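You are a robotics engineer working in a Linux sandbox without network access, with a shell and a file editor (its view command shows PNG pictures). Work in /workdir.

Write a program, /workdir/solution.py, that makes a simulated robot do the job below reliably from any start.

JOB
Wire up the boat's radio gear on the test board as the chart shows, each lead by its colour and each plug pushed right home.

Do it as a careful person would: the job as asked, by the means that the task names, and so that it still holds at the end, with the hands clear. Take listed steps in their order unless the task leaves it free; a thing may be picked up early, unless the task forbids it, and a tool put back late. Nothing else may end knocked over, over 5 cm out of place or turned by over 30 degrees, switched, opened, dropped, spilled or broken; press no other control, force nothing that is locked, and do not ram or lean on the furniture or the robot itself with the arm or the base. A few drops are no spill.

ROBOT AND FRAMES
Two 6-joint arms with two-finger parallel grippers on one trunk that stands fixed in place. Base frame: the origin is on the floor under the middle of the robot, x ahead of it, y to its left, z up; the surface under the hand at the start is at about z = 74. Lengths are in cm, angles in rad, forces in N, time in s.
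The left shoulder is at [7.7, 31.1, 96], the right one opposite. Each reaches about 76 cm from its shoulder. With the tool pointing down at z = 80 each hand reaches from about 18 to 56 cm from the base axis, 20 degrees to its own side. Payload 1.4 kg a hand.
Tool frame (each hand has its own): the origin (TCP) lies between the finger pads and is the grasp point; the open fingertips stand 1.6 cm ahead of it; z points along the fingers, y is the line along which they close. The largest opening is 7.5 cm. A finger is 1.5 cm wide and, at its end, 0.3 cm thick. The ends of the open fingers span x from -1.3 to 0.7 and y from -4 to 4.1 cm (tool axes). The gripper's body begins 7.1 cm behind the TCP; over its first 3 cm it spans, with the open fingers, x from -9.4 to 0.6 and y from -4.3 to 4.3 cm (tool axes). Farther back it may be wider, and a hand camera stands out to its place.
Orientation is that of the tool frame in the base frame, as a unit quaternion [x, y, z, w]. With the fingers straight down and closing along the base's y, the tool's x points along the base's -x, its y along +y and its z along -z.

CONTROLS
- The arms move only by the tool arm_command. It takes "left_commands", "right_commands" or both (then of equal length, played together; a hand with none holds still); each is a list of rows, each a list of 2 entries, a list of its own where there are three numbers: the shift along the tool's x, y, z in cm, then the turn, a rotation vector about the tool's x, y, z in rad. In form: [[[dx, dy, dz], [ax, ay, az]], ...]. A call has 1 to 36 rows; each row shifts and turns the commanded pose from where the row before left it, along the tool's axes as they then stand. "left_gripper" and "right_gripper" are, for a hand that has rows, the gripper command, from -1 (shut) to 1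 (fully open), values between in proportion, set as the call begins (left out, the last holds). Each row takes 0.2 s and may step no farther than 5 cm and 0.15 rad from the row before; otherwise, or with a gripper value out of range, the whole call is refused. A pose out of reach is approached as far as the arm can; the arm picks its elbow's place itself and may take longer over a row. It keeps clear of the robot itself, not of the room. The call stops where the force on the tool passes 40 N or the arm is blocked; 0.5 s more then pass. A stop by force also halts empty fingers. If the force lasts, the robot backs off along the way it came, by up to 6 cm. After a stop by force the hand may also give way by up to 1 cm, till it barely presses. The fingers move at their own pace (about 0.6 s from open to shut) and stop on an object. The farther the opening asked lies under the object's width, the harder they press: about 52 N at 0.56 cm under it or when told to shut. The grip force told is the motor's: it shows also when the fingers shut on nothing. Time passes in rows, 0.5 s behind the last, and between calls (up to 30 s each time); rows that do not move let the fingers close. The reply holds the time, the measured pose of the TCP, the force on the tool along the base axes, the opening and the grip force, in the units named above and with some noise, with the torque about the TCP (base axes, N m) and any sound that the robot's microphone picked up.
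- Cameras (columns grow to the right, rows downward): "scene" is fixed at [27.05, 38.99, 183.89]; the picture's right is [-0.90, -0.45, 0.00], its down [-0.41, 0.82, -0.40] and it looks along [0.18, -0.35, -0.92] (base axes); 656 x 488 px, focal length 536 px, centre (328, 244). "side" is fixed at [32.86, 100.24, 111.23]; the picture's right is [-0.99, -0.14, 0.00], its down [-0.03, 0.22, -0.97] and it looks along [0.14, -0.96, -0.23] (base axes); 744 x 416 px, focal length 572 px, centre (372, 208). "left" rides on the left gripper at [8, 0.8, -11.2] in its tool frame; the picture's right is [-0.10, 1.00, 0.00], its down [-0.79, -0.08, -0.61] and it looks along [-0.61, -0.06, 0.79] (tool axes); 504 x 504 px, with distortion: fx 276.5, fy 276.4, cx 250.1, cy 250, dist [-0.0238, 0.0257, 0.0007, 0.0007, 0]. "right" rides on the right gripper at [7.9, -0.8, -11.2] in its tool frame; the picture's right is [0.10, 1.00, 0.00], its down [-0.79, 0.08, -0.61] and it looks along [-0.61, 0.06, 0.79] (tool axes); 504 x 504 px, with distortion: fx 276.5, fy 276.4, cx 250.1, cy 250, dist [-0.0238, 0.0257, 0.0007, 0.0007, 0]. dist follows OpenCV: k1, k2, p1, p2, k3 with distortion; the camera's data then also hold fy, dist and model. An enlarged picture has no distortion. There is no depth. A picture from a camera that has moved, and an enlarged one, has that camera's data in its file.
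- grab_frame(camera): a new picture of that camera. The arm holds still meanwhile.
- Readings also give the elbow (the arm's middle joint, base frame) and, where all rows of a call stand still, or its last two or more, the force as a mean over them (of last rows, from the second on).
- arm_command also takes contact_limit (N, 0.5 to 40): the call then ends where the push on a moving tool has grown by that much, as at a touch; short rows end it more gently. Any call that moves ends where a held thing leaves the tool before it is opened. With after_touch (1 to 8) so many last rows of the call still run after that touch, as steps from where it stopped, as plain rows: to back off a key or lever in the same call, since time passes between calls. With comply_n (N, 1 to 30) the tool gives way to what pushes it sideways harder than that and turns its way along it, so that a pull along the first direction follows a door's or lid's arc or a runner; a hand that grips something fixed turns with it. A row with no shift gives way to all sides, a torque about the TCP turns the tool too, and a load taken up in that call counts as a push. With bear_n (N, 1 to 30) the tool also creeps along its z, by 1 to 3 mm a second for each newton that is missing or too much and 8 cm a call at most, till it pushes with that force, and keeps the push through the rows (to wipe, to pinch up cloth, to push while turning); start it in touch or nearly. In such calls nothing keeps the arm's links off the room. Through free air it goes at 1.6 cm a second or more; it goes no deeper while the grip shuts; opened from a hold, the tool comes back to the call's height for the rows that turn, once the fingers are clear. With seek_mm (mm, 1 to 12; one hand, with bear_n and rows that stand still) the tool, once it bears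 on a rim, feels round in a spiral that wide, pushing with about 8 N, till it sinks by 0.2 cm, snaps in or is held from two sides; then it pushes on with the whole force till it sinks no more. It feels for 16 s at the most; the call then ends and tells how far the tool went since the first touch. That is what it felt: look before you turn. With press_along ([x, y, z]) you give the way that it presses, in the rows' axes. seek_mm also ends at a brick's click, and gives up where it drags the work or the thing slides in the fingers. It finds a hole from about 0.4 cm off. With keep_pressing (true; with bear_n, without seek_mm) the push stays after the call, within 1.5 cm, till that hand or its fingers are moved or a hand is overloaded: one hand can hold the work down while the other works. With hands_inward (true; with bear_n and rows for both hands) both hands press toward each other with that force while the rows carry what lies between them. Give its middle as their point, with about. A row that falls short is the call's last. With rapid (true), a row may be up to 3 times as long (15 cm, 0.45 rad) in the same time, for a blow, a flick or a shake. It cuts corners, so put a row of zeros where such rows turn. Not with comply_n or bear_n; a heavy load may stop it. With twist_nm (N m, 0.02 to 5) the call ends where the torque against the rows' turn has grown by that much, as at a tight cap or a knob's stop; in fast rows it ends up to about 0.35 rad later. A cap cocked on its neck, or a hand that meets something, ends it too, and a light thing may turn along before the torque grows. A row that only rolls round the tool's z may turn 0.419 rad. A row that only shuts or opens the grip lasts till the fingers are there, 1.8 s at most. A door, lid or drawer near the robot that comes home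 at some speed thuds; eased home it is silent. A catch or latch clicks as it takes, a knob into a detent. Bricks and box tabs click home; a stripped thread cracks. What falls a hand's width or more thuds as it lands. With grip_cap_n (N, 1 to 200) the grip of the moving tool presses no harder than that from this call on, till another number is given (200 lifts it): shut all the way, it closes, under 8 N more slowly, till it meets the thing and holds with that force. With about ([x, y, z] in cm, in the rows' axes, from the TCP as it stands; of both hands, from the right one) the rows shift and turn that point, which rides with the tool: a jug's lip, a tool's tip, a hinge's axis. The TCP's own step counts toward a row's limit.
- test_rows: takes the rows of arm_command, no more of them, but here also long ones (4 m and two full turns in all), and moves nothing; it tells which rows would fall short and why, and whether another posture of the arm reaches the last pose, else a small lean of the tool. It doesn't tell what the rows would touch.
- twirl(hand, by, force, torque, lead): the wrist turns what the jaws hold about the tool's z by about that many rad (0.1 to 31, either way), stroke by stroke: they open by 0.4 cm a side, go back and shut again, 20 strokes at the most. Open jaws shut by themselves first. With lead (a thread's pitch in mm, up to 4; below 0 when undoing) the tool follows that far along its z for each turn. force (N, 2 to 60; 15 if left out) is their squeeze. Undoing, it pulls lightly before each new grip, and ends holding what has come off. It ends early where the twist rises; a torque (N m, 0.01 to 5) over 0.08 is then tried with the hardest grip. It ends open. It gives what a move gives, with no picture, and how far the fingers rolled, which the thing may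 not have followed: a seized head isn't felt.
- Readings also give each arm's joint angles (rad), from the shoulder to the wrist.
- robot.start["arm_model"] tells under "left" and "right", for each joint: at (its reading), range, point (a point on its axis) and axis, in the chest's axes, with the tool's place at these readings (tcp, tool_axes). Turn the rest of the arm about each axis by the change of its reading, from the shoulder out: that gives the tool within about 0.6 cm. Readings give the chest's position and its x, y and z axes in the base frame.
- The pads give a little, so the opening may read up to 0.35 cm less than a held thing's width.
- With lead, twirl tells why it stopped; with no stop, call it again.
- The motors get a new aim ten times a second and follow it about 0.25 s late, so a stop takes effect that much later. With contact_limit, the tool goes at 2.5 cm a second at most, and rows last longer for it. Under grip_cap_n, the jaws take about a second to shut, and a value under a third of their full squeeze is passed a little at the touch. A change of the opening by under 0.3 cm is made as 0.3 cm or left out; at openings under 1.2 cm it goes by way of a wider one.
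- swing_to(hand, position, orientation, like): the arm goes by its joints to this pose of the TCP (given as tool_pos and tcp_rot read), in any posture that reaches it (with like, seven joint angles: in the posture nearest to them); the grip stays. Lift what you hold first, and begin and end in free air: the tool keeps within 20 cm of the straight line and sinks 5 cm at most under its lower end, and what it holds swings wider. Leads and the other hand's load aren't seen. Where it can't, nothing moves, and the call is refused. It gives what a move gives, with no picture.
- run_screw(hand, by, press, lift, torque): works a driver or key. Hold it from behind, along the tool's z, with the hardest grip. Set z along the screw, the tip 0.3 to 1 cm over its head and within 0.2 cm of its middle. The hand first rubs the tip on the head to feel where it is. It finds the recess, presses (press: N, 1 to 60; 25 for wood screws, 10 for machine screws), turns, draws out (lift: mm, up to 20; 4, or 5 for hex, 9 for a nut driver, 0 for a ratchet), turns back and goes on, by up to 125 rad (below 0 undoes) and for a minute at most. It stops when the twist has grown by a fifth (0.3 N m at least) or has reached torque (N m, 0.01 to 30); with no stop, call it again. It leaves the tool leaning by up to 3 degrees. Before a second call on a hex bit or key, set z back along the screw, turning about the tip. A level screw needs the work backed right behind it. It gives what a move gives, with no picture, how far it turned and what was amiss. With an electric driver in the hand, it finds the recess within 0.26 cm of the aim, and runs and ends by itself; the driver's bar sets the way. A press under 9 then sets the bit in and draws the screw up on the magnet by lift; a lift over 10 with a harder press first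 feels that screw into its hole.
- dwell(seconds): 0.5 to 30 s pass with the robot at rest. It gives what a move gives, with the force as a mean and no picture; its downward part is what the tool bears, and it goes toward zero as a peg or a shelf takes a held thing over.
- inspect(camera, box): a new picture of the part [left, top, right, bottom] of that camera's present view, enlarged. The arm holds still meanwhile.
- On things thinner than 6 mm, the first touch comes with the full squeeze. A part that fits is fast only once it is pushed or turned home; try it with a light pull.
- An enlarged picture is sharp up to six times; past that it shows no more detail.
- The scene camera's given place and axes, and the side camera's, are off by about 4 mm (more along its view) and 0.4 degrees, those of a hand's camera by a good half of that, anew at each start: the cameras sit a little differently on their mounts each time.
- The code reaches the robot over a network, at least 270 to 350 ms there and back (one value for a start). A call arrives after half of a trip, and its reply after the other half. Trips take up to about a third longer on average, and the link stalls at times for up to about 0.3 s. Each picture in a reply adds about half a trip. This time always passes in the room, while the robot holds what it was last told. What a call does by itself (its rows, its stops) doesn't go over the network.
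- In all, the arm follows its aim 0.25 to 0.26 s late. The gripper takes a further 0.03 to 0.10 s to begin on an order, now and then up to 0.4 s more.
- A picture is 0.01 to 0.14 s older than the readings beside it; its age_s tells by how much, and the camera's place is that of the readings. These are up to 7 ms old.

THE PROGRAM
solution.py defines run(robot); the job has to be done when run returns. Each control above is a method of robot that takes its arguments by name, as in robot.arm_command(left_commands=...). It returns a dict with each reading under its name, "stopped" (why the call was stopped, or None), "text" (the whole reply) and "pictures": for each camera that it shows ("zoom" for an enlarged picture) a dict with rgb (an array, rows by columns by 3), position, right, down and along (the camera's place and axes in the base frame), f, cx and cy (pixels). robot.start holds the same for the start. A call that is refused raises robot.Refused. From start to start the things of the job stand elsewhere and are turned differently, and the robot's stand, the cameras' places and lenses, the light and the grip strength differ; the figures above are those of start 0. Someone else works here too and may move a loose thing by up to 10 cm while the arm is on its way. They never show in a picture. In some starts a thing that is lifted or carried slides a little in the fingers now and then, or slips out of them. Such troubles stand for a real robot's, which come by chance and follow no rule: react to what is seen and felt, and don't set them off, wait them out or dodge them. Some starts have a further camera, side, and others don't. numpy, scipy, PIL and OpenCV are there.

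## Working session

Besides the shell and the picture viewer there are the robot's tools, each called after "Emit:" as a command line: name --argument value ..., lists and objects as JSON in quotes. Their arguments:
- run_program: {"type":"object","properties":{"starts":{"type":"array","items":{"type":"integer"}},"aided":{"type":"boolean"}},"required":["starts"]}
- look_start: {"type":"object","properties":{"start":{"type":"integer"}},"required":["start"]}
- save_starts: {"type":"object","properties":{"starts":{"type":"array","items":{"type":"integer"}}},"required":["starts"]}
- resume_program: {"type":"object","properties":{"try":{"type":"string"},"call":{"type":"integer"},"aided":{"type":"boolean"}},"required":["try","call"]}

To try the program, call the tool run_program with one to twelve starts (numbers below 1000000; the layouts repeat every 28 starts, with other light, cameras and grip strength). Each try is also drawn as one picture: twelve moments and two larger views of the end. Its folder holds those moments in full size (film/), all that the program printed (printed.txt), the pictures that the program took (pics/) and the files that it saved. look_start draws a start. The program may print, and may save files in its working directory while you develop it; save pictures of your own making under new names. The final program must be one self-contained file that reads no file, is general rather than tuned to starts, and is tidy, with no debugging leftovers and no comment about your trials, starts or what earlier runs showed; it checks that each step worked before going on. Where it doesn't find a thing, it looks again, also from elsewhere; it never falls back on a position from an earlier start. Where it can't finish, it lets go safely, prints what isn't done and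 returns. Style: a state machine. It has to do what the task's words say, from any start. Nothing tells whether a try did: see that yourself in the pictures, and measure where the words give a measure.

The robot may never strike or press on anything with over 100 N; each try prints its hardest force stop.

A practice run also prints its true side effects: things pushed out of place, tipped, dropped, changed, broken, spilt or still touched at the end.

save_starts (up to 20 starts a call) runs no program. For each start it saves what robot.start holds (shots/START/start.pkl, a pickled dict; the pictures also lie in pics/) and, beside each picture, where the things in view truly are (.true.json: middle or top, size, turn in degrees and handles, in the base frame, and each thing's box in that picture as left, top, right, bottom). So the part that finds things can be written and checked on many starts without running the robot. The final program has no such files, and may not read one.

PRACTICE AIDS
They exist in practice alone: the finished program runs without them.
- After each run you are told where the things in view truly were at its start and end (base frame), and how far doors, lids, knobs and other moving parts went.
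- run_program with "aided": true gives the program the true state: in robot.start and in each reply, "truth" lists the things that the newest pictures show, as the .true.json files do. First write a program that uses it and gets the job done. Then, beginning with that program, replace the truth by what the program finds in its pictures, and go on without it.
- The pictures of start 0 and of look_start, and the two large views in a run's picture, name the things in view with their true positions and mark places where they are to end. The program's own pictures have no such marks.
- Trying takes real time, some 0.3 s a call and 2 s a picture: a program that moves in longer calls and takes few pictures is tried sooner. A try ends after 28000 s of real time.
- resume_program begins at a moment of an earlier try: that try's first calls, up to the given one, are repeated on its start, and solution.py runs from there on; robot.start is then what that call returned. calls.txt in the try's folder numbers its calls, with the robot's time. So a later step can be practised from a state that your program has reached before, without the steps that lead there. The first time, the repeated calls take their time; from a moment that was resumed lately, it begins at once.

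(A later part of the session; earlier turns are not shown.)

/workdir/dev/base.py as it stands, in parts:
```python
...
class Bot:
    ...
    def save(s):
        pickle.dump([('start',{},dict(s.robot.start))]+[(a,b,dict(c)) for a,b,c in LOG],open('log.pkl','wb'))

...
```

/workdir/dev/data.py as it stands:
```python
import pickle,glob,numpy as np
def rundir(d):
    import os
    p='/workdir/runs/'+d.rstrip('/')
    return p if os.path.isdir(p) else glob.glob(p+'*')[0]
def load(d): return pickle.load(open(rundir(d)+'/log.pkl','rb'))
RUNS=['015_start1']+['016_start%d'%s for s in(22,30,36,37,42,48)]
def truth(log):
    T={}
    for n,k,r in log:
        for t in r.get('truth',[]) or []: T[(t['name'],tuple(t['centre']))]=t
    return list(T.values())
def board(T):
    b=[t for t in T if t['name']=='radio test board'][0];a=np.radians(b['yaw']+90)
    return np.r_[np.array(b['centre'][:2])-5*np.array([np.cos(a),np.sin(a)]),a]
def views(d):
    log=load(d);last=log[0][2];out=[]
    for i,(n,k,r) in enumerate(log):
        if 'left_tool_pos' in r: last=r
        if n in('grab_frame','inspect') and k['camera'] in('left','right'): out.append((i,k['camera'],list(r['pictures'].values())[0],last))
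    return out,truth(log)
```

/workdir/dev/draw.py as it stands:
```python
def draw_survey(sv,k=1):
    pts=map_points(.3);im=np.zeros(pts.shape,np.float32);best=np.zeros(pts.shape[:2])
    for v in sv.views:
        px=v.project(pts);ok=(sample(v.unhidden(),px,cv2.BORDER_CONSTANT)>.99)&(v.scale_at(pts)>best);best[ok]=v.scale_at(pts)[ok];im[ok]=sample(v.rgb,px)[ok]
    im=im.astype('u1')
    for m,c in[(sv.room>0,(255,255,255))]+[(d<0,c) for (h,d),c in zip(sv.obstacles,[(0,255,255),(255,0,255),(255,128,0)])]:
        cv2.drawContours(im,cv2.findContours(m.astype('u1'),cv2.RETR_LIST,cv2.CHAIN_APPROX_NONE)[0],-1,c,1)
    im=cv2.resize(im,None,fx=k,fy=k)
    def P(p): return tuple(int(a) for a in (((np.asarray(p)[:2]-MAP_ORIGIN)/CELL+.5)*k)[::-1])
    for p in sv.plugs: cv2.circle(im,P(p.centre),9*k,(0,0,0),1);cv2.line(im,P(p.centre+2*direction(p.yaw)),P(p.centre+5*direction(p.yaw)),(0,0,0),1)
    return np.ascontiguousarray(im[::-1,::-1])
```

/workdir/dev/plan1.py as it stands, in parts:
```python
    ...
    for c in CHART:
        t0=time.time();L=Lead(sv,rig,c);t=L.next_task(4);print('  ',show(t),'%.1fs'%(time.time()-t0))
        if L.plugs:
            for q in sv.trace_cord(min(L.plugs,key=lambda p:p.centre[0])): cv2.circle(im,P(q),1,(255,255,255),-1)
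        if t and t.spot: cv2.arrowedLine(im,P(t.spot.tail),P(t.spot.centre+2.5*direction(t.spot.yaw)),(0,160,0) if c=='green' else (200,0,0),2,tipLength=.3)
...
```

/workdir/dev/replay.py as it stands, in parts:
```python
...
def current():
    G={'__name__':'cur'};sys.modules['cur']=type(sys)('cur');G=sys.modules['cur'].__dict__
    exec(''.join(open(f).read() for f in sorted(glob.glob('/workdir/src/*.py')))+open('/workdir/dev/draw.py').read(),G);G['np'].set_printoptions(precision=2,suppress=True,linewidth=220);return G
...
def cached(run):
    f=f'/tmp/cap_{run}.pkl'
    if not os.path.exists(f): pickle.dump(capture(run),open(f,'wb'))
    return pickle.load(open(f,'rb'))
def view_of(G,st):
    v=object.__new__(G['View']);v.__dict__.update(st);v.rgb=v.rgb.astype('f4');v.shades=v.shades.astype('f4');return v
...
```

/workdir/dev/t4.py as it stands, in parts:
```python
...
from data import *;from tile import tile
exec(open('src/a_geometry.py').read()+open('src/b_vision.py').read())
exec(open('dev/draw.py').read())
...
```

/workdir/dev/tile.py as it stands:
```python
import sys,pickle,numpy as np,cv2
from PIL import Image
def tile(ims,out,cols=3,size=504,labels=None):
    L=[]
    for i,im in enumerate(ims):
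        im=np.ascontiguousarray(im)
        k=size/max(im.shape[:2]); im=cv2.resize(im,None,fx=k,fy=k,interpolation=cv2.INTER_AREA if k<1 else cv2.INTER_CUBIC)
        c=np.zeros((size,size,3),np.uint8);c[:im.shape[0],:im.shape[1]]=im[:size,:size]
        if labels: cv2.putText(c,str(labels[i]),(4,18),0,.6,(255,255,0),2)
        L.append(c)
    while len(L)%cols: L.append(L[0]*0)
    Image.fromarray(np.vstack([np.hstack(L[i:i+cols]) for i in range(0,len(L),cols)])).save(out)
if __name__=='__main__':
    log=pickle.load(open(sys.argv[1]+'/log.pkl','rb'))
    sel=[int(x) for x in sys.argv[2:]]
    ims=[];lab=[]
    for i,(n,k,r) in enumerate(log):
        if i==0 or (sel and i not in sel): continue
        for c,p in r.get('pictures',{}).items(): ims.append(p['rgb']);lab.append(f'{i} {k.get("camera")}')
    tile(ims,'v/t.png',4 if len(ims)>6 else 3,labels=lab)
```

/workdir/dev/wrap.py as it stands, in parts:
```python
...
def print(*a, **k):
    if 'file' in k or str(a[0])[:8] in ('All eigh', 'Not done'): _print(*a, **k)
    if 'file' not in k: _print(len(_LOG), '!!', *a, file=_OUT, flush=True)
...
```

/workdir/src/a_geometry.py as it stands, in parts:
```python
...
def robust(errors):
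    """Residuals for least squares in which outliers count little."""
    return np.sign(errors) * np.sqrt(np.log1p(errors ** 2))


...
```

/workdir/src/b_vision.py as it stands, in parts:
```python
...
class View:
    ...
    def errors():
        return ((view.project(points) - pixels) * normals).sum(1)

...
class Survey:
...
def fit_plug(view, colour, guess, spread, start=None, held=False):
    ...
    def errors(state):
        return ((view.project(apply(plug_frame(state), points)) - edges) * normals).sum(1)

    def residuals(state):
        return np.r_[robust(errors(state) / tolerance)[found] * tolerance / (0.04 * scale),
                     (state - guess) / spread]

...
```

```bash
cd /workdir && sed -i 's/L.next_task(4)/L.next_task(4,[])/; s/sv.trace_cord(min(L.plugs,key=lambda p:p.centre\[0\]))/sv.trace_cord(min(L.plugs,key=lambda p:p.centre[0]),32)/' dev/plan1.py && time python dev/plan1.py 2>&1 | tail -40; cat dev/sum.sh; cat dev/fits.py
```

```text
015_start1 [53.06 -3.28  0.16] [('y', np.float64(1.3)), ('y', np.float64(1.25)), ('b', np.float64(1.28)), ('b', np.float64(1.24)), ('g', np.float64(1.27)), ('r', np.float64(1.3))]
   yellow [-12.2 -15.2] -90 right [35.  0. 12.] back=0 op 3.2 cost 0.4 sock -22.8 0.3s
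   blue [-5.2 27.8] 78 left [ 35.   0. -12.] back=0 op 3.2 cost 1.9 sock 12.0 0.3s
   green [-10.8  37.6] 162 left [20.  7. 12.] back=1 op 2.4 cost 4.8 sock None spot [-15.8   3.4] -132 summit [-21.   31.2  28. ] 0.6s
   red [-22.  -26.8] 162 right [20.  0.  0.] back=1 op 3.2 cost 4.1 sock None spot [-18.6  -7.8] 96 summit [-24.   -34.97  28.  ] 0.6s
016_start22 [51.28 -9.93 -0.17] [('y', np.float64(1.3)), ('y', np.float64(1.3)), ('b', np.float64(1.3)), ('b', np.float64(1.23)), ('g', np.float64(1.3)), ('r', np.float64(1.27))]
   yellow [-14.  -25.8] -78 right [35.  0.  0.] back=0 op 3.2 cost 0.0 sock -22.8 0.3s
   blue [-11.4  16.4] 96 right [35.  0.  0.] back=0 op 3.2 cost 1.1 sock 5.75 0.3s
   green [-15.6  22. ] -162 left [20.  0.  0.] back=1 op 3.2 cost 4.0 sock None spot [-14.4   2. ] -120 summit [-24.    29.88  28.  ] 4.4s
   red [ -4.  -29.8] -168 right [20.  0.  0.] back=1 op 3.2 cost 4.2 sock None spot [-10.2 -17.6] -60 summit [-21.   -29.92  28.  ] 0.5s
016_start30 [ 48.1  -15.87   0.03] [('y', np.float64(1.3)), ('y', np.float64(1.29)), ('b', np.float64(1.3)), ('b', np.float64(1.25)), ('g', np.float64(1.3)), ('r', np.float64(1.27))]
   yellow [-18.8 -15.8] -54 right [35.  0.  0.] back=0 op 3.2 cost 0.1 sock -22.8 0.3s
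   blue [-21.  14.] 114 right [35.  0.  0.] back=0 op 3.2 cost 0.8 sock 5.75 0.3s
   green [-6.2 33.2] 174 right [ 35.  14. -12.] back=1 op 3.2 cost 5.2 sock None spot [-10.2   3.4] -108 summit [-22.    30.22  28.  ] 3.8s
   red [-13.2 -38.2] -168 right [20.  0.  0.] back=1 op 3.2 cost 4.1 sock None spot [-15.8 -21.8] -96 summit [-23.   -35.01  28.  ] 0.6s
016_start36 [46.98 -6.03 -0.17] [('y', np.float64(1.3)), ('y', np.float64(1.3)), ('b', np.float64(1.26)), ('b', np.float64(1.25)), ('g', np.float64(1.25)), ('r', np.float64(1.28))]
   yellow [-11.4 -16.6] -72 right [35.  0. 12.] back=0 op 3.2 cost 0.7 sock -22.8 0.3s
   blue [-21.6  15. ] 102 right [35.  0.  0.] back=0 op 3.2 cost 1.5 sock 5.75 0.3s
   green [-14.4  24.2] -168 left [20.  0.  0.] back=1 op 3.2 cost 4.0 sock None spot [-10.2   3.4] -108 summit [-24.    30.38  28.  ] 3.9s
   red [ -6.2 -33.4] -168 right [20.  0.  0.] back=1 op 3.2 cost 4.2 sock None spot [-10.2 -23.2] -60 summit [-21.   -32.21  28.  ] 0.7s
016_start37 [48.14 -6.01  0.12] [('y', np.float64(1.3)), ('y', np.float64(1.3)), ('b', np.float64(1.29)), ('b', np.float64(1.29)), ('g', np.float64(1.29)), ('r', np.float64(1.28))]
   yellow [ -8.8 -14.4] -96 right [35.  0. 12.] back=0 op 3.2 cost 0.5 sock -22.8 0.3s
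   blue [-4.6 17.4] 72 right [35.  0.  0.] back=0 op 3.2 cost 1.0 sock 5.75 0.3s
   green [-10.8  29. ] -180 left [20.  0.  0.] back=1 op 3.2 cost 4.1 sock None spot [-17.2   4.8] -144 summit [-21.    31.33  28.  ] 4.8s
   red [-12.2 -32. ] -174 right [20.  0.  0.] back=1 op 3.2 cost 4.1 sock None spot [-17.2  -3.6] 108 summit [-24.   -32.28  28.  ] 0.7s
016_start42 [ 50.49 -12.85  -0.19] [('y', np.float64(1.28)), ('y', np.float64(1.07)), ('b', np.float64(1.29)), ('b', np.float64(1.27)), ('g', np.float64(1.3)), ('r', np.float64(1.26))]
   yellow [ -9.  -30.4] -78 right [35.  0.  0.] back=0 op 3.2 cost 0.1 sock -22.8 0.3s
   blue [-11.  17.] 96 right [35.  0.  0.] back=0 op 3.2 cost 1.2 sock 5.75 0.3s
   green [-18.2  23.8] -168 left [20.  0.  0.] back=1 op 3.2 cost 4.1 sock None spot [-15.8   0.6] -120 summit [-24.    28.03  28.  ] 5.2s
   red [ -1.  -42.4] -150 right [20.  0.  0.] back=1 op 3.2 cost 4.6 sock None spot [ -6.  -38.6] -96 summit None 0.4s
#!/bin/bash
# sum.sh RUN [pattern] : compact log
grep -E "${2:- (TASK|!!|push|board|END) }" /workdir/runs/$1/dev.txt | sed -E "s/ skews.*//; s/\('spot', array\(/spot /; s/ None//g; s/ False$//; s/  +/ /g; s/\[ /[/g; s/; the commanded.*//; s/arm_command stopped: //" | cut -c1-${W:-150}
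"""python dev/fits.py RUN name:call ... -> v/t.png with the present code's fits"""
import sys;sys.path.insert(0,'/workdir/dev')
from replay import *
G=current();G['dev']=lambda *a:None;np=G['np']
ims=[];lab=[]
for arg in sys.argv[1:]:
    if ':' not in arg: C=cached(arg);continue
    name,n=arg.split(':')
    for rec in C:
        if rec[0]==int(n) and name in rec[1]:
            r,im,v=refit(G,rec,1.3);print(arg,r);ims.append(im);lab.append(arg)
tile(ims,'/workdir/v/t.png',4 if len(ims)>6 else 3,size=400 if len(ims)>6 else 504,labels=lab)
real	0m55.901s
user	0m53.518s
sys	0m1.844s
```

```bash
cd /workdir && python dev/fits.py 021_start14 ring:199 ring:201 board:193 plug:199 plug:201 2>&1 | tail; grep -E "^(19[0-9]|2[0-5][0-9]) " runs/021_start14/dev.txt | grep -E "ring|hold|gate|push|first" | cut -c1-140 | head -40
```

```text
ring:199 (array([-0.01, 11.91,  3.24]), np.float64(0.6527777777777778))
ring:201 (array([-0.  , 11.84,  3.1 ]), np.float64(0.3055555555555556))
board:193 0.5863192182410424
plug:199 (array([0.47, 0.01, 0.05, 0.  , 0.11]), np.float64(0.5952380952380952))
plug:201 (array([ 0.44, -0.01,  0.05,  0.  ,  0.11]), np.float64(0.6190476190476191))
191 hold [0.44 0.03 0.04] [-0.12  5.84] 0.64 1.06
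193 gate 0.59 [-0.03 -0.21 -0.22] [ 0.87 -1.47  0.49]
194 hold [ 0.45 -0.04  0.05] [0.06 6.12] 0.64 1.06
197 holder [ 0.16  0.13 -0.61] [  1.8 -10.3   6.8]
198 first [-2.8   0.27  0.67]
199 hold [0.47 0.01 0.05] [0.23 6.35] 0.60 1.06
199 ring [-0.01 -0.09 -0.46] 0.65
201 hold [ 0.44 -0.01  0.05] [0.24 6.02] 0.62 1.06
201 ring [-0.   -0.16 -0.6 ] 0.31
203 == push_home real 499 t 396.10
204 push 21 [ 0.24 -0.15  0.22]  [-0.    0.02 -1.  ]
205 !! push_home: arm_command stopped: stopped in row 21 (left hand): the arm was blocked; the commanded pose is now the measured one
227 hold [ 0.34 -0.01  0.04] [0.69 5.86] 0.67 1.08
229 gate 0.62 [ 0.43 -0.14 -0.09] [ 0.19 -0.48 -0.2 ]
230 hold [0.37 0.   0.04] [0.44 6.26] 0.60 1.08
233 holder [ 0.    0.1  -0.73] [  1.8 -10.3   6.8]
234 first [-2.36  0.1   0.76]
235 hold [0.4  0.01 0.04] [0.41 6.24] 0.67 1.08
235 ring [-0.    0.01 -0.42] 0.47
236 first [-2.86  0.39 -0.07]
237 hold [ 0.36 -0.01  0.04] [0.21 6.55] 0.52 1.08
237 ring [-0.03 -0.04 -0.43] 1.00
239 hold [0.27 0.04 0.03] [0.54 5.89] 0.67 1.08
239 ring [-0.03  0.02 -0.59] 0.39
245 == push_home real 635 t 486.80
246 push 21 [ 0.13 -0.19  0.53]  [-0.08 -0.07 -0.95]
247 first [-2.94  0.58 -0.52]
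248 hold [ 0.37 -0.03  0.03] [1.46 4.97] 0.40 1.08
248 ring [-0.02 -0.07 -0.38] 0.86
251 hold [0.38 0.01 0.04] [0.31 6.11] 0.67 1.08
251 ring [-0.02 -0.2  -0.51] 0.12
252 == push_home real 674 t 506.90
253 push 21 [0.21 0.1  0.18]  [-0.08 -0.06 -0.95]
254 !! push_home: arm_command stopped: stopped in row 21 (left hand): the arm was blocked; the commanded pose is now the measured one
```

View /workdir/v/t.png

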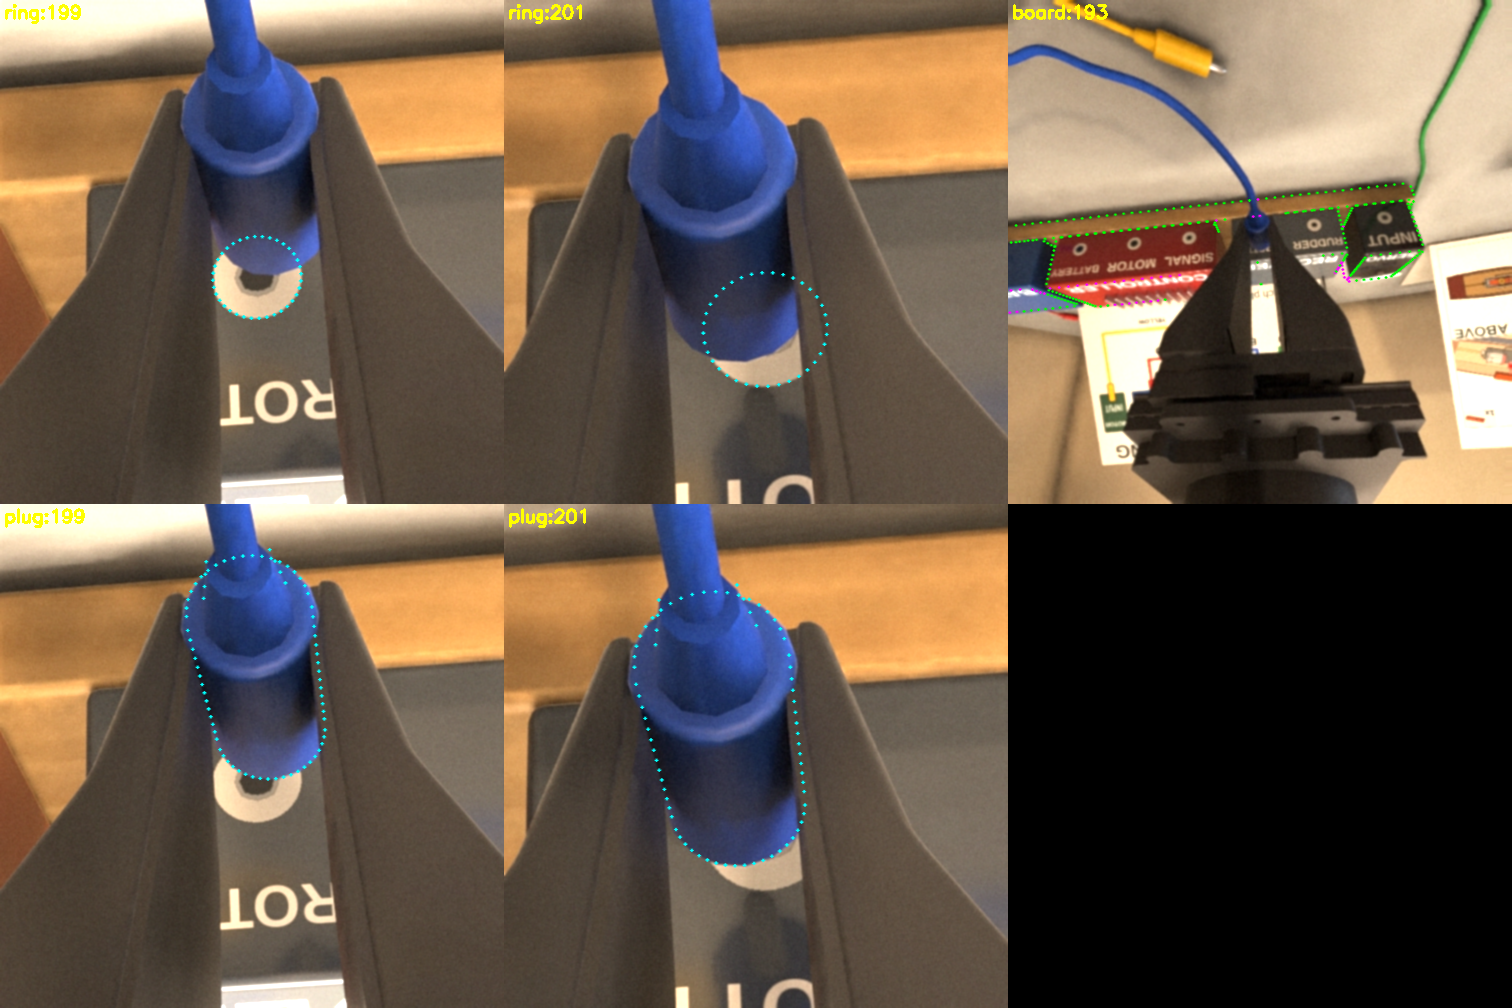

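```bash
cd /workdir && cat dev/replay.py | head -80; python - <<'E'
from PIL import Image
im=Image.open('/workdir/v/t.png')
a=im.crop((130,520,380,840)).resize((750,960),Image.LANCZOS);b=im.crop((600,560,850,900)).resize((706,960),Image.LANCZOS)
o=Image.new('RGB',(1456,960));o.paste(a,(0,0));o.paste(b,(750,0));o.save('/workdir/v/z.png')
E
```

```text
"""capture(run) replays a run's own solution.py against its log; returns [(call, fn, view-state, args, kw, result)]"""
import sys,os,glob,pickle,copy,io,contextlib
sys.path.insert(0,'/workdir/dev')
from data import load,rundir
from tile import tile
def current():
    G={'__name__':'cur'};sys.modules['cur']=type(sys)('cur');G=sys.modules['cur'].__dict__
    exec(''.join(open(f).read() for f in sorted(glob.glob('/workdir/src/*.py')))+open('/workdir/dev/draw.py').read(),G);G['np'].set_printoptions(precision=2,suppress=True,linewidth=220);return G
def capture(run,names=('fit_plug','fit_ring','fit_board','camera_shift')):
    d=rundir(run);log=load(run);cwd=os.getcwd();os.makedirs('/tmp/rp',exist_ok=True);os.chdir('/tmp/rp')
    sys.modules['old']=type(sys)('old');G=sys.modules['old'].__dict__;exec(open(d+'/solution.py').read(),G);out=[];n=[0]
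    class Ref(Exception): pass
    class R:
        start=log[0][2];Refused=Ref
        def __getattr__(s,name):
            def f(**k):
                n[0]+=1
                if n[0]>=len(log) or log[n[0]][0]!=name: raise KeyboardInterrupt
                return log[n[0]][2]
            return f
    def wrap(name):
        f=G[name]
        def g(view,*a,**k):
            st=dict(view.__dict__);st['rgb']=st['rgb'].astype('f2');st['shades']=st['shades'].astype('f2');r=f(view,*a,**k);out.append((n[0],name,st,a,k,r));return r
        G[name]=g
    for x in names: wrap(x)
    G['dev_survey']=G['dev_state']=lambda *a:0
    try:
        with contextlib.redirect_stdout(io.StringIO()): G['run'](R())
    except KeyboardInterrupt: pass
    os.chdir(cwd);return out
def cached(run):
    f=f'/tmp/cap_{run}.pkl'
    if not os.path.exists(f): pickle.dump(capture(run),open(f,'wb'))
    return pickle.load(open(f,'rb'))
def view_of(G,st):
    v=object.__new__(G['View']);v.__dict__.update(st);v.rgb=v.rgb.astype('f4');v.shades=v.shades.astype('f4');return v
def dots(im,px,c,r=1.2):
    import cv2
    for p in px: cv2.circle(im,(int(p[0]*16),int(p[1]*16)),int(r*16),c,-1,cv2.LINE_AA,4)
def refit(G,rec,gain=1.5):
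    np=G['np'];n,name,st,a,k,r0=rec;v=view_of(G,st);im=np.clip(v.rgb*gain,0,255).astype('u1');r=G[name](v,*a,**k)
    if name=='fit_plug': dots(im,G['plug_outline'](v,r[0])[1],(0,255,255))
    if name=='fit_ring': t=np.arange(36)/36*6.283;dots(im,v.project(r[0]+G['RING_RADIUS']*np.stack([0*t,np.cos(t),np.sin(t)],1)),(0,255,255))
    if name=='fit_board':
        P,q,nn,ok=G['match_board_edges'](v,v.unhidden(),.25);dots(im,v.project(P[~ok]),(255,0,255),.8);dots(im,v.project(P[ok]),(0,255,0),.8)
    return r,im,v
```

View /workdir/v/z.png

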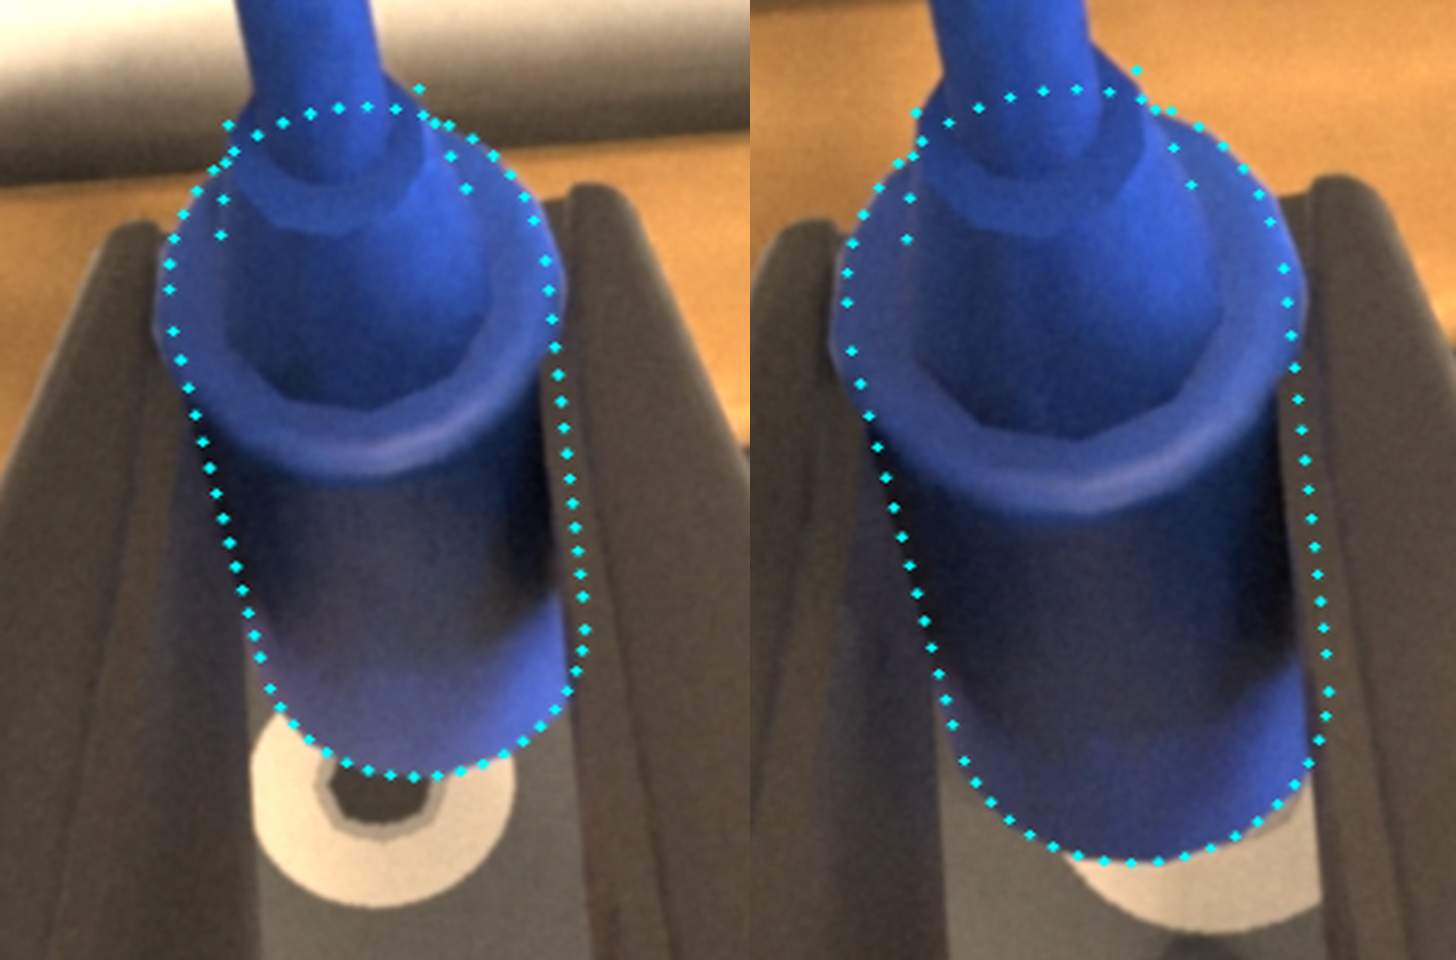

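```bash
cd /workdir && for r in 021_start1 021_start14 021_start8 021_start23; do echo $r; grep -E " (TASK|ring|hold|push|camera shift) " runs/$r/dev.txt | awk '/TASK/{arm=$0; sub(/.*(left|right)/,"",x); if ($0~/left/) a="L"; else a="R"; c=$3; s=$0; sub(/.*socket /,"",s); split(s,ss," "); so=ss[1]} /hold /{h=$0} /ring /{g=$0} / push /{ if (h!=ph) print c,a,so,"|",h,"|",g,"|",$0; ph=h}' | sed -E 's/  +/ /g; s/\[ /[/g; s/ \[[^]]*\]$//' | cut -c1-190; done; grep "camera shift" runs/021_start14/dev.txt | head -20 | cut -c1-60 | paste -sd' '
```

```text
021_start1
yellow R -22.80 | 26 hold [-0.31 0.13 0.01] [-0.54 8.31] 0.76 1.08 | 26 ring [0.09 0.18 -0.42] 0.43 | 29 push 21 [0.94 -0.05 0.05] snap
yellow R 0.75 | 59 hold [0.19 0.09 0.02] [-0.05 1.66] 0.71 1.08 | 59 ring [0. 0.08 -0.08] 0.33 | 61 push 21 [0.82 0.01 0.15] snap
blue L 5.75 | 92 hold [0.06 -0.12 0.03] [-0.1 1.41] 0.71 1.08 | 92 ring [0.01 -0.2 -0.23] 0.56 | 94 push 21 [1.03 -0.05 0.14] snap
blue L 12.00 | 126 hold [0.06 -0.11 0.03] [0.18 6.35] 0.71 1.08 | 126 ring [0.04 0.08 -0.19] 0.40 | 127 push 21 [0.95 -0.01 0.06]
green L 23.25 | 197 hold [-0.17 -0.1 0.01] [0. -0.22] 0.79 1.08 | 197 ring [0.01 0.05 -0.14] 0.36 | 200 push 21 [-0.34 -0.13 -0.41]
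green L 23.25 | 235 hold [0.06 -0.12 0.03] [0.05 1.19] 0.74 1.06 | 235 ring [-0.04 -0.05 -0.13] 0.46 | 236 push 21 [0.64 0.03 0.11]
green L 17.00 | 266 hold [0.04 -0.07 0.03] [0.1 3.58] 0.74 1.08 | 266 ring [-0.01 -0.05 -0.15] 0.25 | 268 push 21 [1.12 0.02 0.04] snap
red R -13.10 | 318 hold [-0.09 0.08 0.02] [-0.18 5.52] 0.76 1.08 | 318 ring [0.05 -0.08 -0.48] 0.42 | 319 push 21 [0.9 -0.04 0.08] snap
red R -4.25 | 350 hold [0.25 0.02 0.02] [-0.37 3.01] 0.69 1.08 | 350 ring [0.01 0.08 -0.15] 0.61 | 352 push 21 [0.78 0.01 0.07] snap
021_start14
blue R 5.75 | 162 hold [0.24 0.01 0.01] [0.36 1.93] 0.64 1.06 | 162 ring [0.05 -0.19 -0.36] 0.25 | 167 push 21 [-0.26 0.14 0.07]
blue L 12.00 | 201 hold [0.44 -0.01 0.05] [0.24 6.02] 0.62 1.06 | 201 ring [-0. -0.16 -0.6 ] 0.31 | 204 push 21 [0.24 -0.15 0.22]
blue L 12.00 | 239 hold [0.27 0.04 0.03] [0.54 5.89] 0.67 1.08 | 239 ring [-0.03 0.02 -0.59] 0.39 | 246 push 21 [0.13 -0.19 0.53]
blue L 12.00 | 251 hold [0.38 0.01 0.04] [0.31 6.11] 0.67 1.08 | 251 ring [-0.02 -0.2 -0.51] 0.12 | 253 push 21 [0.21 0.1 0.18]
green L 23.25 | 371 hold [-0.03 0.03 0.01] [0.34 0.9 ] 0.71 1.08 | 371 ring [-0.01 0.1 -0.51] 0.43 | 372 push 21 [0.69 -0. 0.07]
red R -4.25 | 461 hold [0.16 0.04 0. ] [0.25 -1.1 ] 0.69 1.08 | 461 ring [0.08 -0.06 -0.09] 0.14 | 463 push 21 [0.66 0.06 -0. ] snap
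red R -13.10 | 494 hold [0.27 0.01 0.02] [-0.13 -0.38] 0.69 1.08 | 494 ring [0.06 -0.34 -0.08] 0.36 | 495 push 21 [0.93 -0.03 0.09] snap
blue L 12.00 | 664 hold [-0.01 0.02 0.02] [0.41 0.72] 0.69 1.06 | 664 ring [-0.08 -0.22 -0.18] 0.47 | 665 push 21 [-0.13 -0.13 0.28]
blue L 12.00 | 700 hold [0.17 0.01 0.02] [0.08 -4.33] 0.63 1.06 | 700 ring [-0.02 -0.02 -0.22] 0.32 | 702 push 21 [1.12 -0.08 0.03]
blue R 5.75 | 735 hold [-0.04 0.01 0.01] [-0.25 -0.02] 0.71 1.08 | 735 ring [0.08 -0.11 -0.05] 0.25 | 742 push 21 [0.83 0.01 0.07]
021_start8
yellow R -22.80 | 38 hold [0.09 0.08 0.01] [0.16 -0.97] 0.76 1.06 | 38 ring [0.03 0.2 -0.38] 0.43 | 41 push 21 [0.63 -0.04 0.1 ] snap
yellow L 0.75 | 105 hold [-0.34 0.01 -0. ] [0.22 -0.92] 0.74 1.08 | 105 ring [0.05 0.17 -0.15] 0.33 | 107 push 21 [0.74 0.08 0.09] snap
blue R 5.75 | 154 hold [0.06 0.06 0.01] [-0.05 0.61] 0.64 1.06 | 154 ring [0. 0.12 -0.16] 0.53 | 156 push 21 [0.95 0.11 0.17] snap
blue L 12.00 | 224 hold [-0.23 -0.03 0.01] [0.43 2.08] 0.74 1.08 | 224 ring [0.01 -0.06 -0.16] 0.29 | 228 push 21 [1.01 0.03 0.15]
green L 23.25 | 532 hold [-0.23 -0.04 0.01] [0.19 1.97] 0.71 1.08 | 532 ring [0.08 0.02 -0.1 ] 0.46 | 533 push 21 [0.94 0. 0.12]
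green L 23.25 | 539 hold [-0.31 -0.02 -0.01] [-0.42 -3.29] 0.76 1.08 | 539 ring [0.04 -0.13 0.03] 0.42 | 541 push 21 [0.64 0.06 0.17]
green L 17.00 | 572 hold [0.2 -0.05 0.03] [0.11 3.24] 0.81 1.08 | 572 ring [0.05 0.25 -0.01] 0.28 | 574 push 21 [0.88 0.04 0.1 ]
021_start23
blue R 5.75 | 141 hold [-0.13 0. 0.01] [0.28 3.1 ] 0.76 1.09 | 141 ring [-0.01 0.04 -0.23] 0.54 | 143 push 21 [1.07 0.07 0.16] snap
blue L 12.00 | 191 hold [0.37 0.02 0.02] [-0.03 1.24] 0.67 1.06 | 191 ring [0.06 0.09 -0.24] 0.35 | 193 push 21 [0.3 -0.38 0.04]
blue L 12.00 | 228 hold [0.39 0.01 0.05] [0.47 12.28] 0.62 1.07 | 228 ring [0.08 0.09 -0.01] 0.39 | 230 push 21 [1.11 -0.11 -0.06]
red R -4.25 | 372 hold [-0.01 -0.06 -0. ] [0.13 0.77] 0.69 1.09 | 372 ring [0.04 -0.31 -0.12] 0.21 | 375 push 21 [0.77 0.11 0.08] snap
green L 23.25 | 677 hold [-0.23 0.02 0. ] [-0.29 0.11] 0.79 1.09 | 677 ring [0.05 -0.02 -0.66] 0.12 | 678 push 21 [1.29 0.17 -0.02]
green L 23.25 | 715 hold [0.04 -0.01 0.02] [0.41 -3.05] 0.64 1.08 | 715 ring [0.03 0.34 -0.23] 0.44 | 717 push 21 [0.93 0.04 0.04]
10 camera shift [ 0.01 -0.29  0.14] 44 camera shift [ 0.01 -0.14  0.09] 78 camera shift None 112 camera shift None 145 camera shift [-0.07 -0.09  0.18] 185 camera shift None 221 camera shift None 270 camera shift None 293 camera shift [ 0.08 -0.07  0.27] 312 camera shift None 331 camera shift [0.11 0.09 0.22] 354 camera shift None 387 camera shift [ 0.03 -0.13  0.1 ] 407 camera shift [-0.03 -0.09  0.13] 426 camera shift None 445 camera shift [-0.63 -0.38  1.21] 477 camera shift [-0.02 -0.24  0.08] 509 camera shift [-0.74 -0.31  1.18] 543 camera shift None 578 camera shift None
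```

```bash
cd /workdir && cat > dev/hold1.py <<'E'
import sys;sys.path.insert(0,'/workdir/dev')
from replay import *
G=current();G['dev']=lambda *a:None;np=G['np']
import re
for run in sys.argv[1:]:
    C=cached(run);rings={r[0] for r in C if r[1]=='fit_ring'};last=-99
    print(run)
    for rec in C:
        n,name,st,a,k,r0=rec
        if name=='fit_plug' and k.get('held') and n in rings:
            if n-last<20: continue
            last=n
            v=view_of(G,st)
            s,sh=G['fit_plug'](v,a[0],np.zeros(5),np.array([.8,.2,.6,.08,.2]),r0[0],held=True)
            s2,sh2=G['fit_plug'](v,a[0],np.zeros(5),np.array([.8,.2,.6,.08,.2]),s,held=True)
            L=1.35+G['PIN_LENGTH'][a[0]]
            tip=lambda s:G['apply'](G['plug_frame'](s),[L,0,0])
            f=lambda s:'%s %s'%(s[:3],np.degrees(s[3:]).round(1))
            print(n,a[0][0],'L' if v.mount[1,3]>0 else 'R',f(r0[0]),'%.2f |'%r0[1],f(s2),'%.2f'%sh2,'dtip',tip(s2)-tip(r0[0]))
E
python dev/hold1.py 021_start1 021_start14 021_start8 021_start23 2>&1 | sed -E 's/  +/ /g; s/\[ /[/g'
```

```text
(no output)
```

```bash
cd /workdir && python dev/hold1.py 021_start14 2>&1 | tail -5; echo rc $?; ls -la /tmp/cap_021*; free -g | head -2; nproc
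```

```text
1319 y R [-0.33 -0.01  0.  ] [-0.1  3.1] 0.74 | [-0.53 -0.03  0.09] [0.  1.9] 0.74 dtip [-0.19 -0.01  0.04]
1353 y R [-0.08 -0.    0.01] [0.1 2.3] 0.67 | [-0.27 -0.02  0.09] [0.3 1.4] 0.67 dtip [-0.19 -0.01  0.04]
1387 y R [0.19 0.01 0.03] [-0.3  4.2] 0.74 | [-0.09 -0.02  0.15] [0.1 2.6] 0.74 dtip [-0.28 -0.01  0.06]
1422 y R [-0.07  0.    0.02] [0.1 2.5] 0.74 | [-0.39 -0.02  0.15] [0.4 0.8] 0.71 dtip [-0.31 -0.01  0.07]
1458 y R [-0.03 -0.01  0.01] [0.2 2.1] 0.64 | [-0.23 -0.03  0.1 ] [0.2 1. ] 0.62 dtip [-0.21 -0.01  0.04]
rc 0
-rw-r--r-- 1 agent agent  347563964 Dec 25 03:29 /tmp/cap_021_start1.pkl
-rw-r--r-- 1 agent agent 1402451837 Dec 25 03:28 /tmp/cap_021_start14.pkl
-rw-r--r-- 1 agent agent  737801624 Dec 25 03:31 /tmp/cap_021_start8.pkl
               total        used        free      shared  buff/cache   available
Mem:               3           0           2           0           1           3
2
```

```bash
cd /workdir && cat > dev/hold0.py <<'E'
"""slim cache of held-plug views taken before sockets: /tmp/hold_RUN.pkl"""
import sys;sys.path.insert(0,'/workdir/dev')
from replay import *
run=sys.argv[1];C=cached(run);rings={r[0] for r in C if r[1]=='fit_ring'};last=-99;out=[]
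for rec in C:
    n,name,st,a,k,r0=rec
    if name=='fit_plug' and k.get('held') and n in rings and n-last>=20 and len(out)<12: last=n;out.append(rec)
pickle.dump(out,open(f'/tmp/hold_{run}.pkl','wb'))
E
for r in 1 14 8; do python dev/hold0.py 021_start$r; done; sed -i 's/    C=cached(run);rings=.*/    C=pickle.load(open(f"\/tmp\/hold_{run}.pkl","rb"));rings={r[0] for r in C};last=-99/' dev/hold1.py;  python dev/hold1.py 021_start1 021_start14 021_start8 2>&1 | sed -E 's/  +/ /g; s/\[ /[/g'
```

```text
021_start1
23 y R [-0.33 0.16 0.01] [-0.5 8.5] 0.64 | [-0.7 0.13 0.17] [-0.2 6.2] 0.71 dtip [-0.36 -0.01 0.07]
56 y R [0.04 0.11 0.02] [-0. 1.1] 0.69 | [-0.07 0.1 0.06] [0.1 0.7] 0.69 dtip [-0.11 -0. 0.02]
88 b L [0.01 -0.12 0.02] [-0.1 1.3] 0.71 | [-0.28 -0.1 0.15] [-0.3 -0.1] 0.71 dtip [-0.29 0.01 0.05]
123 b L [0.12 -0.13 0.03] [0.1 6.6] 0.67 | [-0.36 -0.1 0.24] [-0.1 3.9] 0.69 dtip [-0.47 0.02 0.08]
194 g L [0. -0.1 0.02] [0.2 0.6] 0.81 | [-0.28 -0.08 0.14] [-0. -0.8] 0.86 dtip [-0.29 0.01 0.06]
232 g L [0.1 -0.13 0.03] [0.2 1.4] 0.74 | [-0.26 -0.1 0.18] [0. -0.3] 0.76 dtip [-0.36 0.02 0.07]
264 g L [0.06 -0.06 0.03] [0.1 3.5] 0.79 | [-0.27 -0.04 0.16] [-0.1 1.8] 0.76 dtip [-0.32 0.01 0.05]
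315 r R [-0.07 0.12 0.02] [-0.4 5.8] 0.79 | [-0.45 0.09 0.18] [-0.2 3.7] 0.76 dtip [-0.37 -0.02 0.07]
346 r R [0.23 0.03 0.02] [-0.5 3.3] 0.71 | [0.08 0.02 0.08] [-0.3 2.5] 0.71 dtip [-0.15 -0. 0.03]
021_start14
23 y R [0.34 0. 0.02] [-0.6 -0.8] 0.70 | [0.25 -0.01 0.05] [-0.6 -1.3] 0.71 dtip [-0.09 -0. 0.02]
57 y R [0.34 0.04 0.02] [-0. 3.7] 0.71 | [0.17 0.03 0.1 ] [0.1 2.8] 0.69 dtip [-0.17 -0.01 0.03]
91 y R [0.24 0.02 0.02] [-0.2 2.7] 0.64 | [0.13 0.01 0.06] [-0.2 2. ] 0.67 dtip [-0.11 -0.01 0.02]
125 y R [0.15 0.01 0.02] [-0. 3.] 0.76 | [-0.09 -0. 0.12] [0.1 1.8] 0.71 dtip [-0.23 -0.01 0.05]
159 b R [0.17 0.03 0.01] [0.6 1.6] 0.62 | [0.22 0.04 -0.01] [0.6 1.9] 0.64 dtip [0.05 0. -0.01]
199 b L [0.47 0.01 0.05] [0.2 6.3] 0.60 | [-0.37 0.06 0.4 ] [-0.2 1.9] 0.71 dtip [-0.83 0.03 0.14]
235 b L [0.4 0.01 0.04] [0.4 6.2] 0.67 | [-0.38 0.06 0.36] [-0. 2.2] 0.71 dtip [-0.76 0.03 0.12]
368 g L [-0.1 0.03 0.01] [0.3 0.5] 0.71 | [-0.46 0.05 0.16] [0. -1.2] 0.74 dtip [-0.36 0.01 0.07]
458 r R [0.19 0.04 0.01] [0.2 -0.9] 0.67 | [0.17 0.04 0.01] [0.3 -1. ] 0.67 dtip [-0.02 0. 0. ]
491 r R [0.3 0. 0.03] [-0.1 -0.3] 0.79 | [0.12 -0.03 0.1 ] [0.2 -1.1] 0.76 dtip [-0.18 -0.02 0.04]
522 y R [0.01 0.01 0.01] [-0.1 0. ] 0.76 | [-0.16 -0. 0.09] [-0.1 -0.8] 0.74 dtip [-0.17 -0.01 0.04]
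556 y R [0.35 0.02 0.02] [0.2 3. ] 0.60 | [0.15 0.01 0.11] [0.3 2. ] 0.60 dtip [-0.2 -0.01 0.04]
021_start8
36 y R [0.02 0.06 0. ] [0.2 -0.9] 0.71 | [0.18 0.07 -0.07] [-0. 0.] 0.71 dtip [0.16 0. -0.03]
69 y R [-0.57 0.02 -0.04] [-0.4 -2.4] 0.79 | [-0.42 0.03 -0.1 ] [-0.5 -1.7] 0.81 dtip [0.15 0.01 -0.04]
102 y L [-0.38 -0.03 -0. ] [0.1 -1.2] 0.79 | [-0.5 -0.02 0.05] [0. -1.8] 0.81 dtip [-0.12 0. 0.03]
147 b R [0.09 0.08 0.01] [0. 0.9] 0.64 | [-0. 0.08 0.05] [0. 0.4] 0.67 dtip [-0.1 -0. 0.02]
222 b L [-0.24 -0.07 0.01] [0.1 1.8] 0.71 | [-0.43 -0.05 0.09] [-0. 0.7] 0.76 dtip [-0.19 0.01 0.03]
429 y R [0.76 0.24 0.06] [-0.9 3.4] 0.76 | [0.13 0.19 0.33] [0.3 -0.3] 0.69 dtip [-0.63 -0.01 0.12]
528 g L [-0.28 -0.02 -0. ] [-0.1 2.2] 0.50 | [-0.4 -0.02 0.05] [-0.2 1.5] 0.52 dtip [-0.12 0. 0.02]
570 g L [0.1 -0.05 0.02] [0. 3.] 0.71 | [-0.14 -0.05 0.13] [-0. 1.7] 0.71 dtip [-0.24 -0. 0.04]
```

```bash
cd /workdir && python - <<'E'
import re
p='src/b_vision.py';s=open(p).read()
s=s.replace("""        return np.r_[robust(errors(state) / tolerance)[found] * tolerance / (0.04 * scale),
                     (state - guess) / spread]""","""        return np.r_[robust(errors(state) / tolerance)[found] * tolerance / (0.04 * scale),
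                     robust((state - guess) / spread)]""")
open(p,'w').write(s)
E
sed -i 's/np.array(\[.8,.2,.6,.08,.2\])/np.array([.5,.15,float(os.environ["Z"]),.08,.15])/g' dev/hold1.py; for z in 0.08 0.15; do Z=$z python dev/hold1.py 021_start1 021_start14 021_start8 2>&1 | sed -E 's/  +/ /g; s/\[ /[/g; s/ \[[^|]*\|/ /' > /tmp/h$z.txt; done; paste /tmp/h0.08.txt /tmp/h0.15.txt | sed -E 's/\t[0-9]+ . . /  || /'
```

```text
021_start1	021_start1
23 y R  [-0.32 0.16 0.01] [-0.5 8.6] 0.67 dtip [0.01 0. -0. ]  ||  [-0.37 0.16 0.03] [-0.5 8.3] 0.67 dtip [-0.05 -0. 0.01]
56 y R  [0.04 0.11 0.01] [0. 1.2] 0.69 dtip [0. 0. -0.]  ||  [-0.01 0.11 0.04] [0. 0.9] 0.71 dtip [-0.04 -0. 0.01]
88 b L  [0.01 -0.12 0.02] [-0.1 1.3] 0.71 dtip [0. -0. 0.]  ||  [-0.09 -0.12 0.06] [-0.1 0.8] 0.71 dtip [-0.09 0. 0.02]
123 b L  [0.12 -0.13 0.03] [0. 6.6] 0.64 dtip [0. -0. -0.]  ||  [-0.03 -0.12 0.1 ] [-0. 5.8] 0.69 dtip [-0.15 0. 0.03]
194 g L  [0. -0.1 0.02] [0.2 0.6] 0.81 dtip [0. -0. 0.]  ||  [-0.09 -0.1 0.06] [0.1 0.2] 0.79 dtip [-0.09 0. 0.02]
232 g L  [0.1 -0.13 0.03] [0.2 1.4] 0.74 dtip [0. -0. 0.]  ||  [-0.01 -0.12 0.07] [0.1 0.9] 0.76 dtip [-0.11 0. 0.02]
264 g L  [0.05 -0.06 0.03] [0.1 3.5] 0.79 dtip [-0. 0. 0.]  ||  [-0.07 -0.05 0.08] [0. 2.9] 0.76 dtip [-0.12 0. 0.02]
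315 r R  [-0.06 0.12 0.02] [-0.4 5.8] 0.79 dtip [0.01 0. -0. ]  ||  [-0.16 0.11 0.06] [-0.4 5.4] 0.79 dtip [-0.09 -0.01 0.02]
346 r R  [0.24 0.03 0.02] [-0.4 3.3] 0.69 dtip [0.01 0. 0. ]  ||  [0.16 0.03 0.05] [-0.4 2.9] 0.71 dtip [-0.07 -0. 0.01]
021_start14	021_start14
23 y R  [0.36 0. 0.01] [-0.7 -0.7] 0.70 dtip [0.02 0. -0. ]  ||  [0.3 -0. 0.03] [-0.6 -1. ] 0.70 dtip [-0.04 -0. 0.01]
57 y R  [0.35 0.04 0.02] [-0.1 3.8] 0.74 dtip [0.01 -0. -0. ]  ||  [0.25 0.03 0.06] [-0. 3.3] 0.67 dtip [-0.09 -0. 0.02]
91 y R  [0.24 0.02 0.02] [-0.3 2.6] 0.62 dtip [-0. -0. 0.]  ||  [0.19 0.02 0.04] [-0.2 2.4] 0.62 dtip [-0.05 -0. 0.01]
125 y R  [0.14 0.01 0.02] [-0. 3.] 0.76 dtip [-0. -0. 0.]  ||  [0.05 0.01 0.06] [0. 2.5] 0.74 dtip [-0.09 -0. 0.02]
159 b R  [0.17 0.03 0.01] [0.6 1.6] 0.64 dtip [0. 0. -0.]  ||  [0.15 0.03 0.02] [0.6 1.5] 0.64 dtip [-0.02 -0. 0. ]
199 b L  [0.5 0.01 0.04] [0.3 6.4] 0.55 dtip [0.03 0. -0. ]  ||  [0.07 0.04 0.21] [0.1 4.2] 0.64 dtip [-0.39 0.02 0.06]
235 b L  [0.41 0.01 0.04] [0.3 6.3] 0.60 dtip [0.01 -0. -0. ]  ||  [0.03 0.03 0.2 ] [0.2 4.3] 0.67 dtip [-0.36 0.01 0.06]
368 g L  [-0.1 0.03 0.01] [0.2 0.5] 0.71 dtip [-0. -0. 0.]  ||  [-0.15 0.03 0.03] [0.4 0.3] 0.74 dtip [-0.05 0.01 0.01]
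458 r R  [0.19 0.04 0. ] [0.2 -0.9] 0.67 dtip [0. 0. -0.]  ||  [0.17 0.04 0.01] [0.2 -1. ] 0.71 dtip [-0.01 0. 0. ]
491 r R  [0.31 0. 0.02] [-0.1 -0.3] 0.79 dtip [0.01 0. -0. ]  ||  [0.23 -0.01 0.05] [-0. -0.6] 0.76 dtip [-0.07 -0.01 0.02]
522 y R  [0.01 0.01 0.02] [-0.1 0. ] 0.76 dtip [-0. -0. 0.]  ||  [-0.05 0.01 0.04] [-0.1 -0.3] 0.76 dtip [-0.06 -0. 0.01]
556 y R  [0.37 0.02 0.02] [0.2 3.1] 0.60 dtip [0.02 0. -0. ]  ||  [0.28 0.01 0.05] [0.2 2.6] 0.62 dtip [-0.07 -0. 0.01]
021_start8	021_start8
36 y R  [0.02 0.06 -0. ] [0.2 -0.9] 0.71 dtip [0. 0. -0.]  ||  [0.02 0.06 -0. ] [0.2 -0.9] 0.71 dtip [0. 0. -0.]
69 y R  [-0.6 0.01 -0.03] [-0.4 -2.5] 0.79 dtip [-0.03 -0. 0.01]  ||  [-0.5 0.02 -0.07] [-0.5 -2.1] 0.79 dtip [0.07 0. -0.02]
102 y L  [-0.4 -0.03 0. ] [0.1 -1.3] 0.79 dtip [-0.02 -0. 0. ]  ||  [-0.42 -0.02 0.01] [0.1 -1.4] 0.79 dtip [-0.03 0. 0.01]
147 b R  [0.09 0.08 0.01] [0. 0.9] 0.64 dtip [0. 0. -0.]  ||  [0.06 0.08 0.02] [0. 0.7] 0.64 dtip [-0.03 -0. 0.01]
222 b L  [-0.24 -0.07 0.01] [0.1 1.8] 0.74 dtip [-0. 0. 0.]  ||  [-0.27 -0.06 0.02] [0.1 1.6] 0.74 dtip [-0.04 0. 0.01]
429 y R  [0.9 0.24 0.02] [-0.5 3.3] 0.79 dtip [0.13 0.02 -0.04]  ||  [0.61 0.23 0.13] [-0.6 2.6] 0.76 dtip [-0.15 0. 0.03]
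528 g L  [-0.29 -0.02 0. ] [-0.2 2.2] 0.50 dtip [-0.01 0. 0. ]  ||  [-0.3 -0.02 0. ] [-0.2 2.2] 0.52 dtip [-0.02 0. 0.01]
570 g L  [0.1 -0.05 0.03] [0. 3.] 0.71 dtip [-0. -0. 0.]  ||  [0. -0.05 0.07] [0. 2.5] 0.71 dtip [-0.1 0. 0.02]
```

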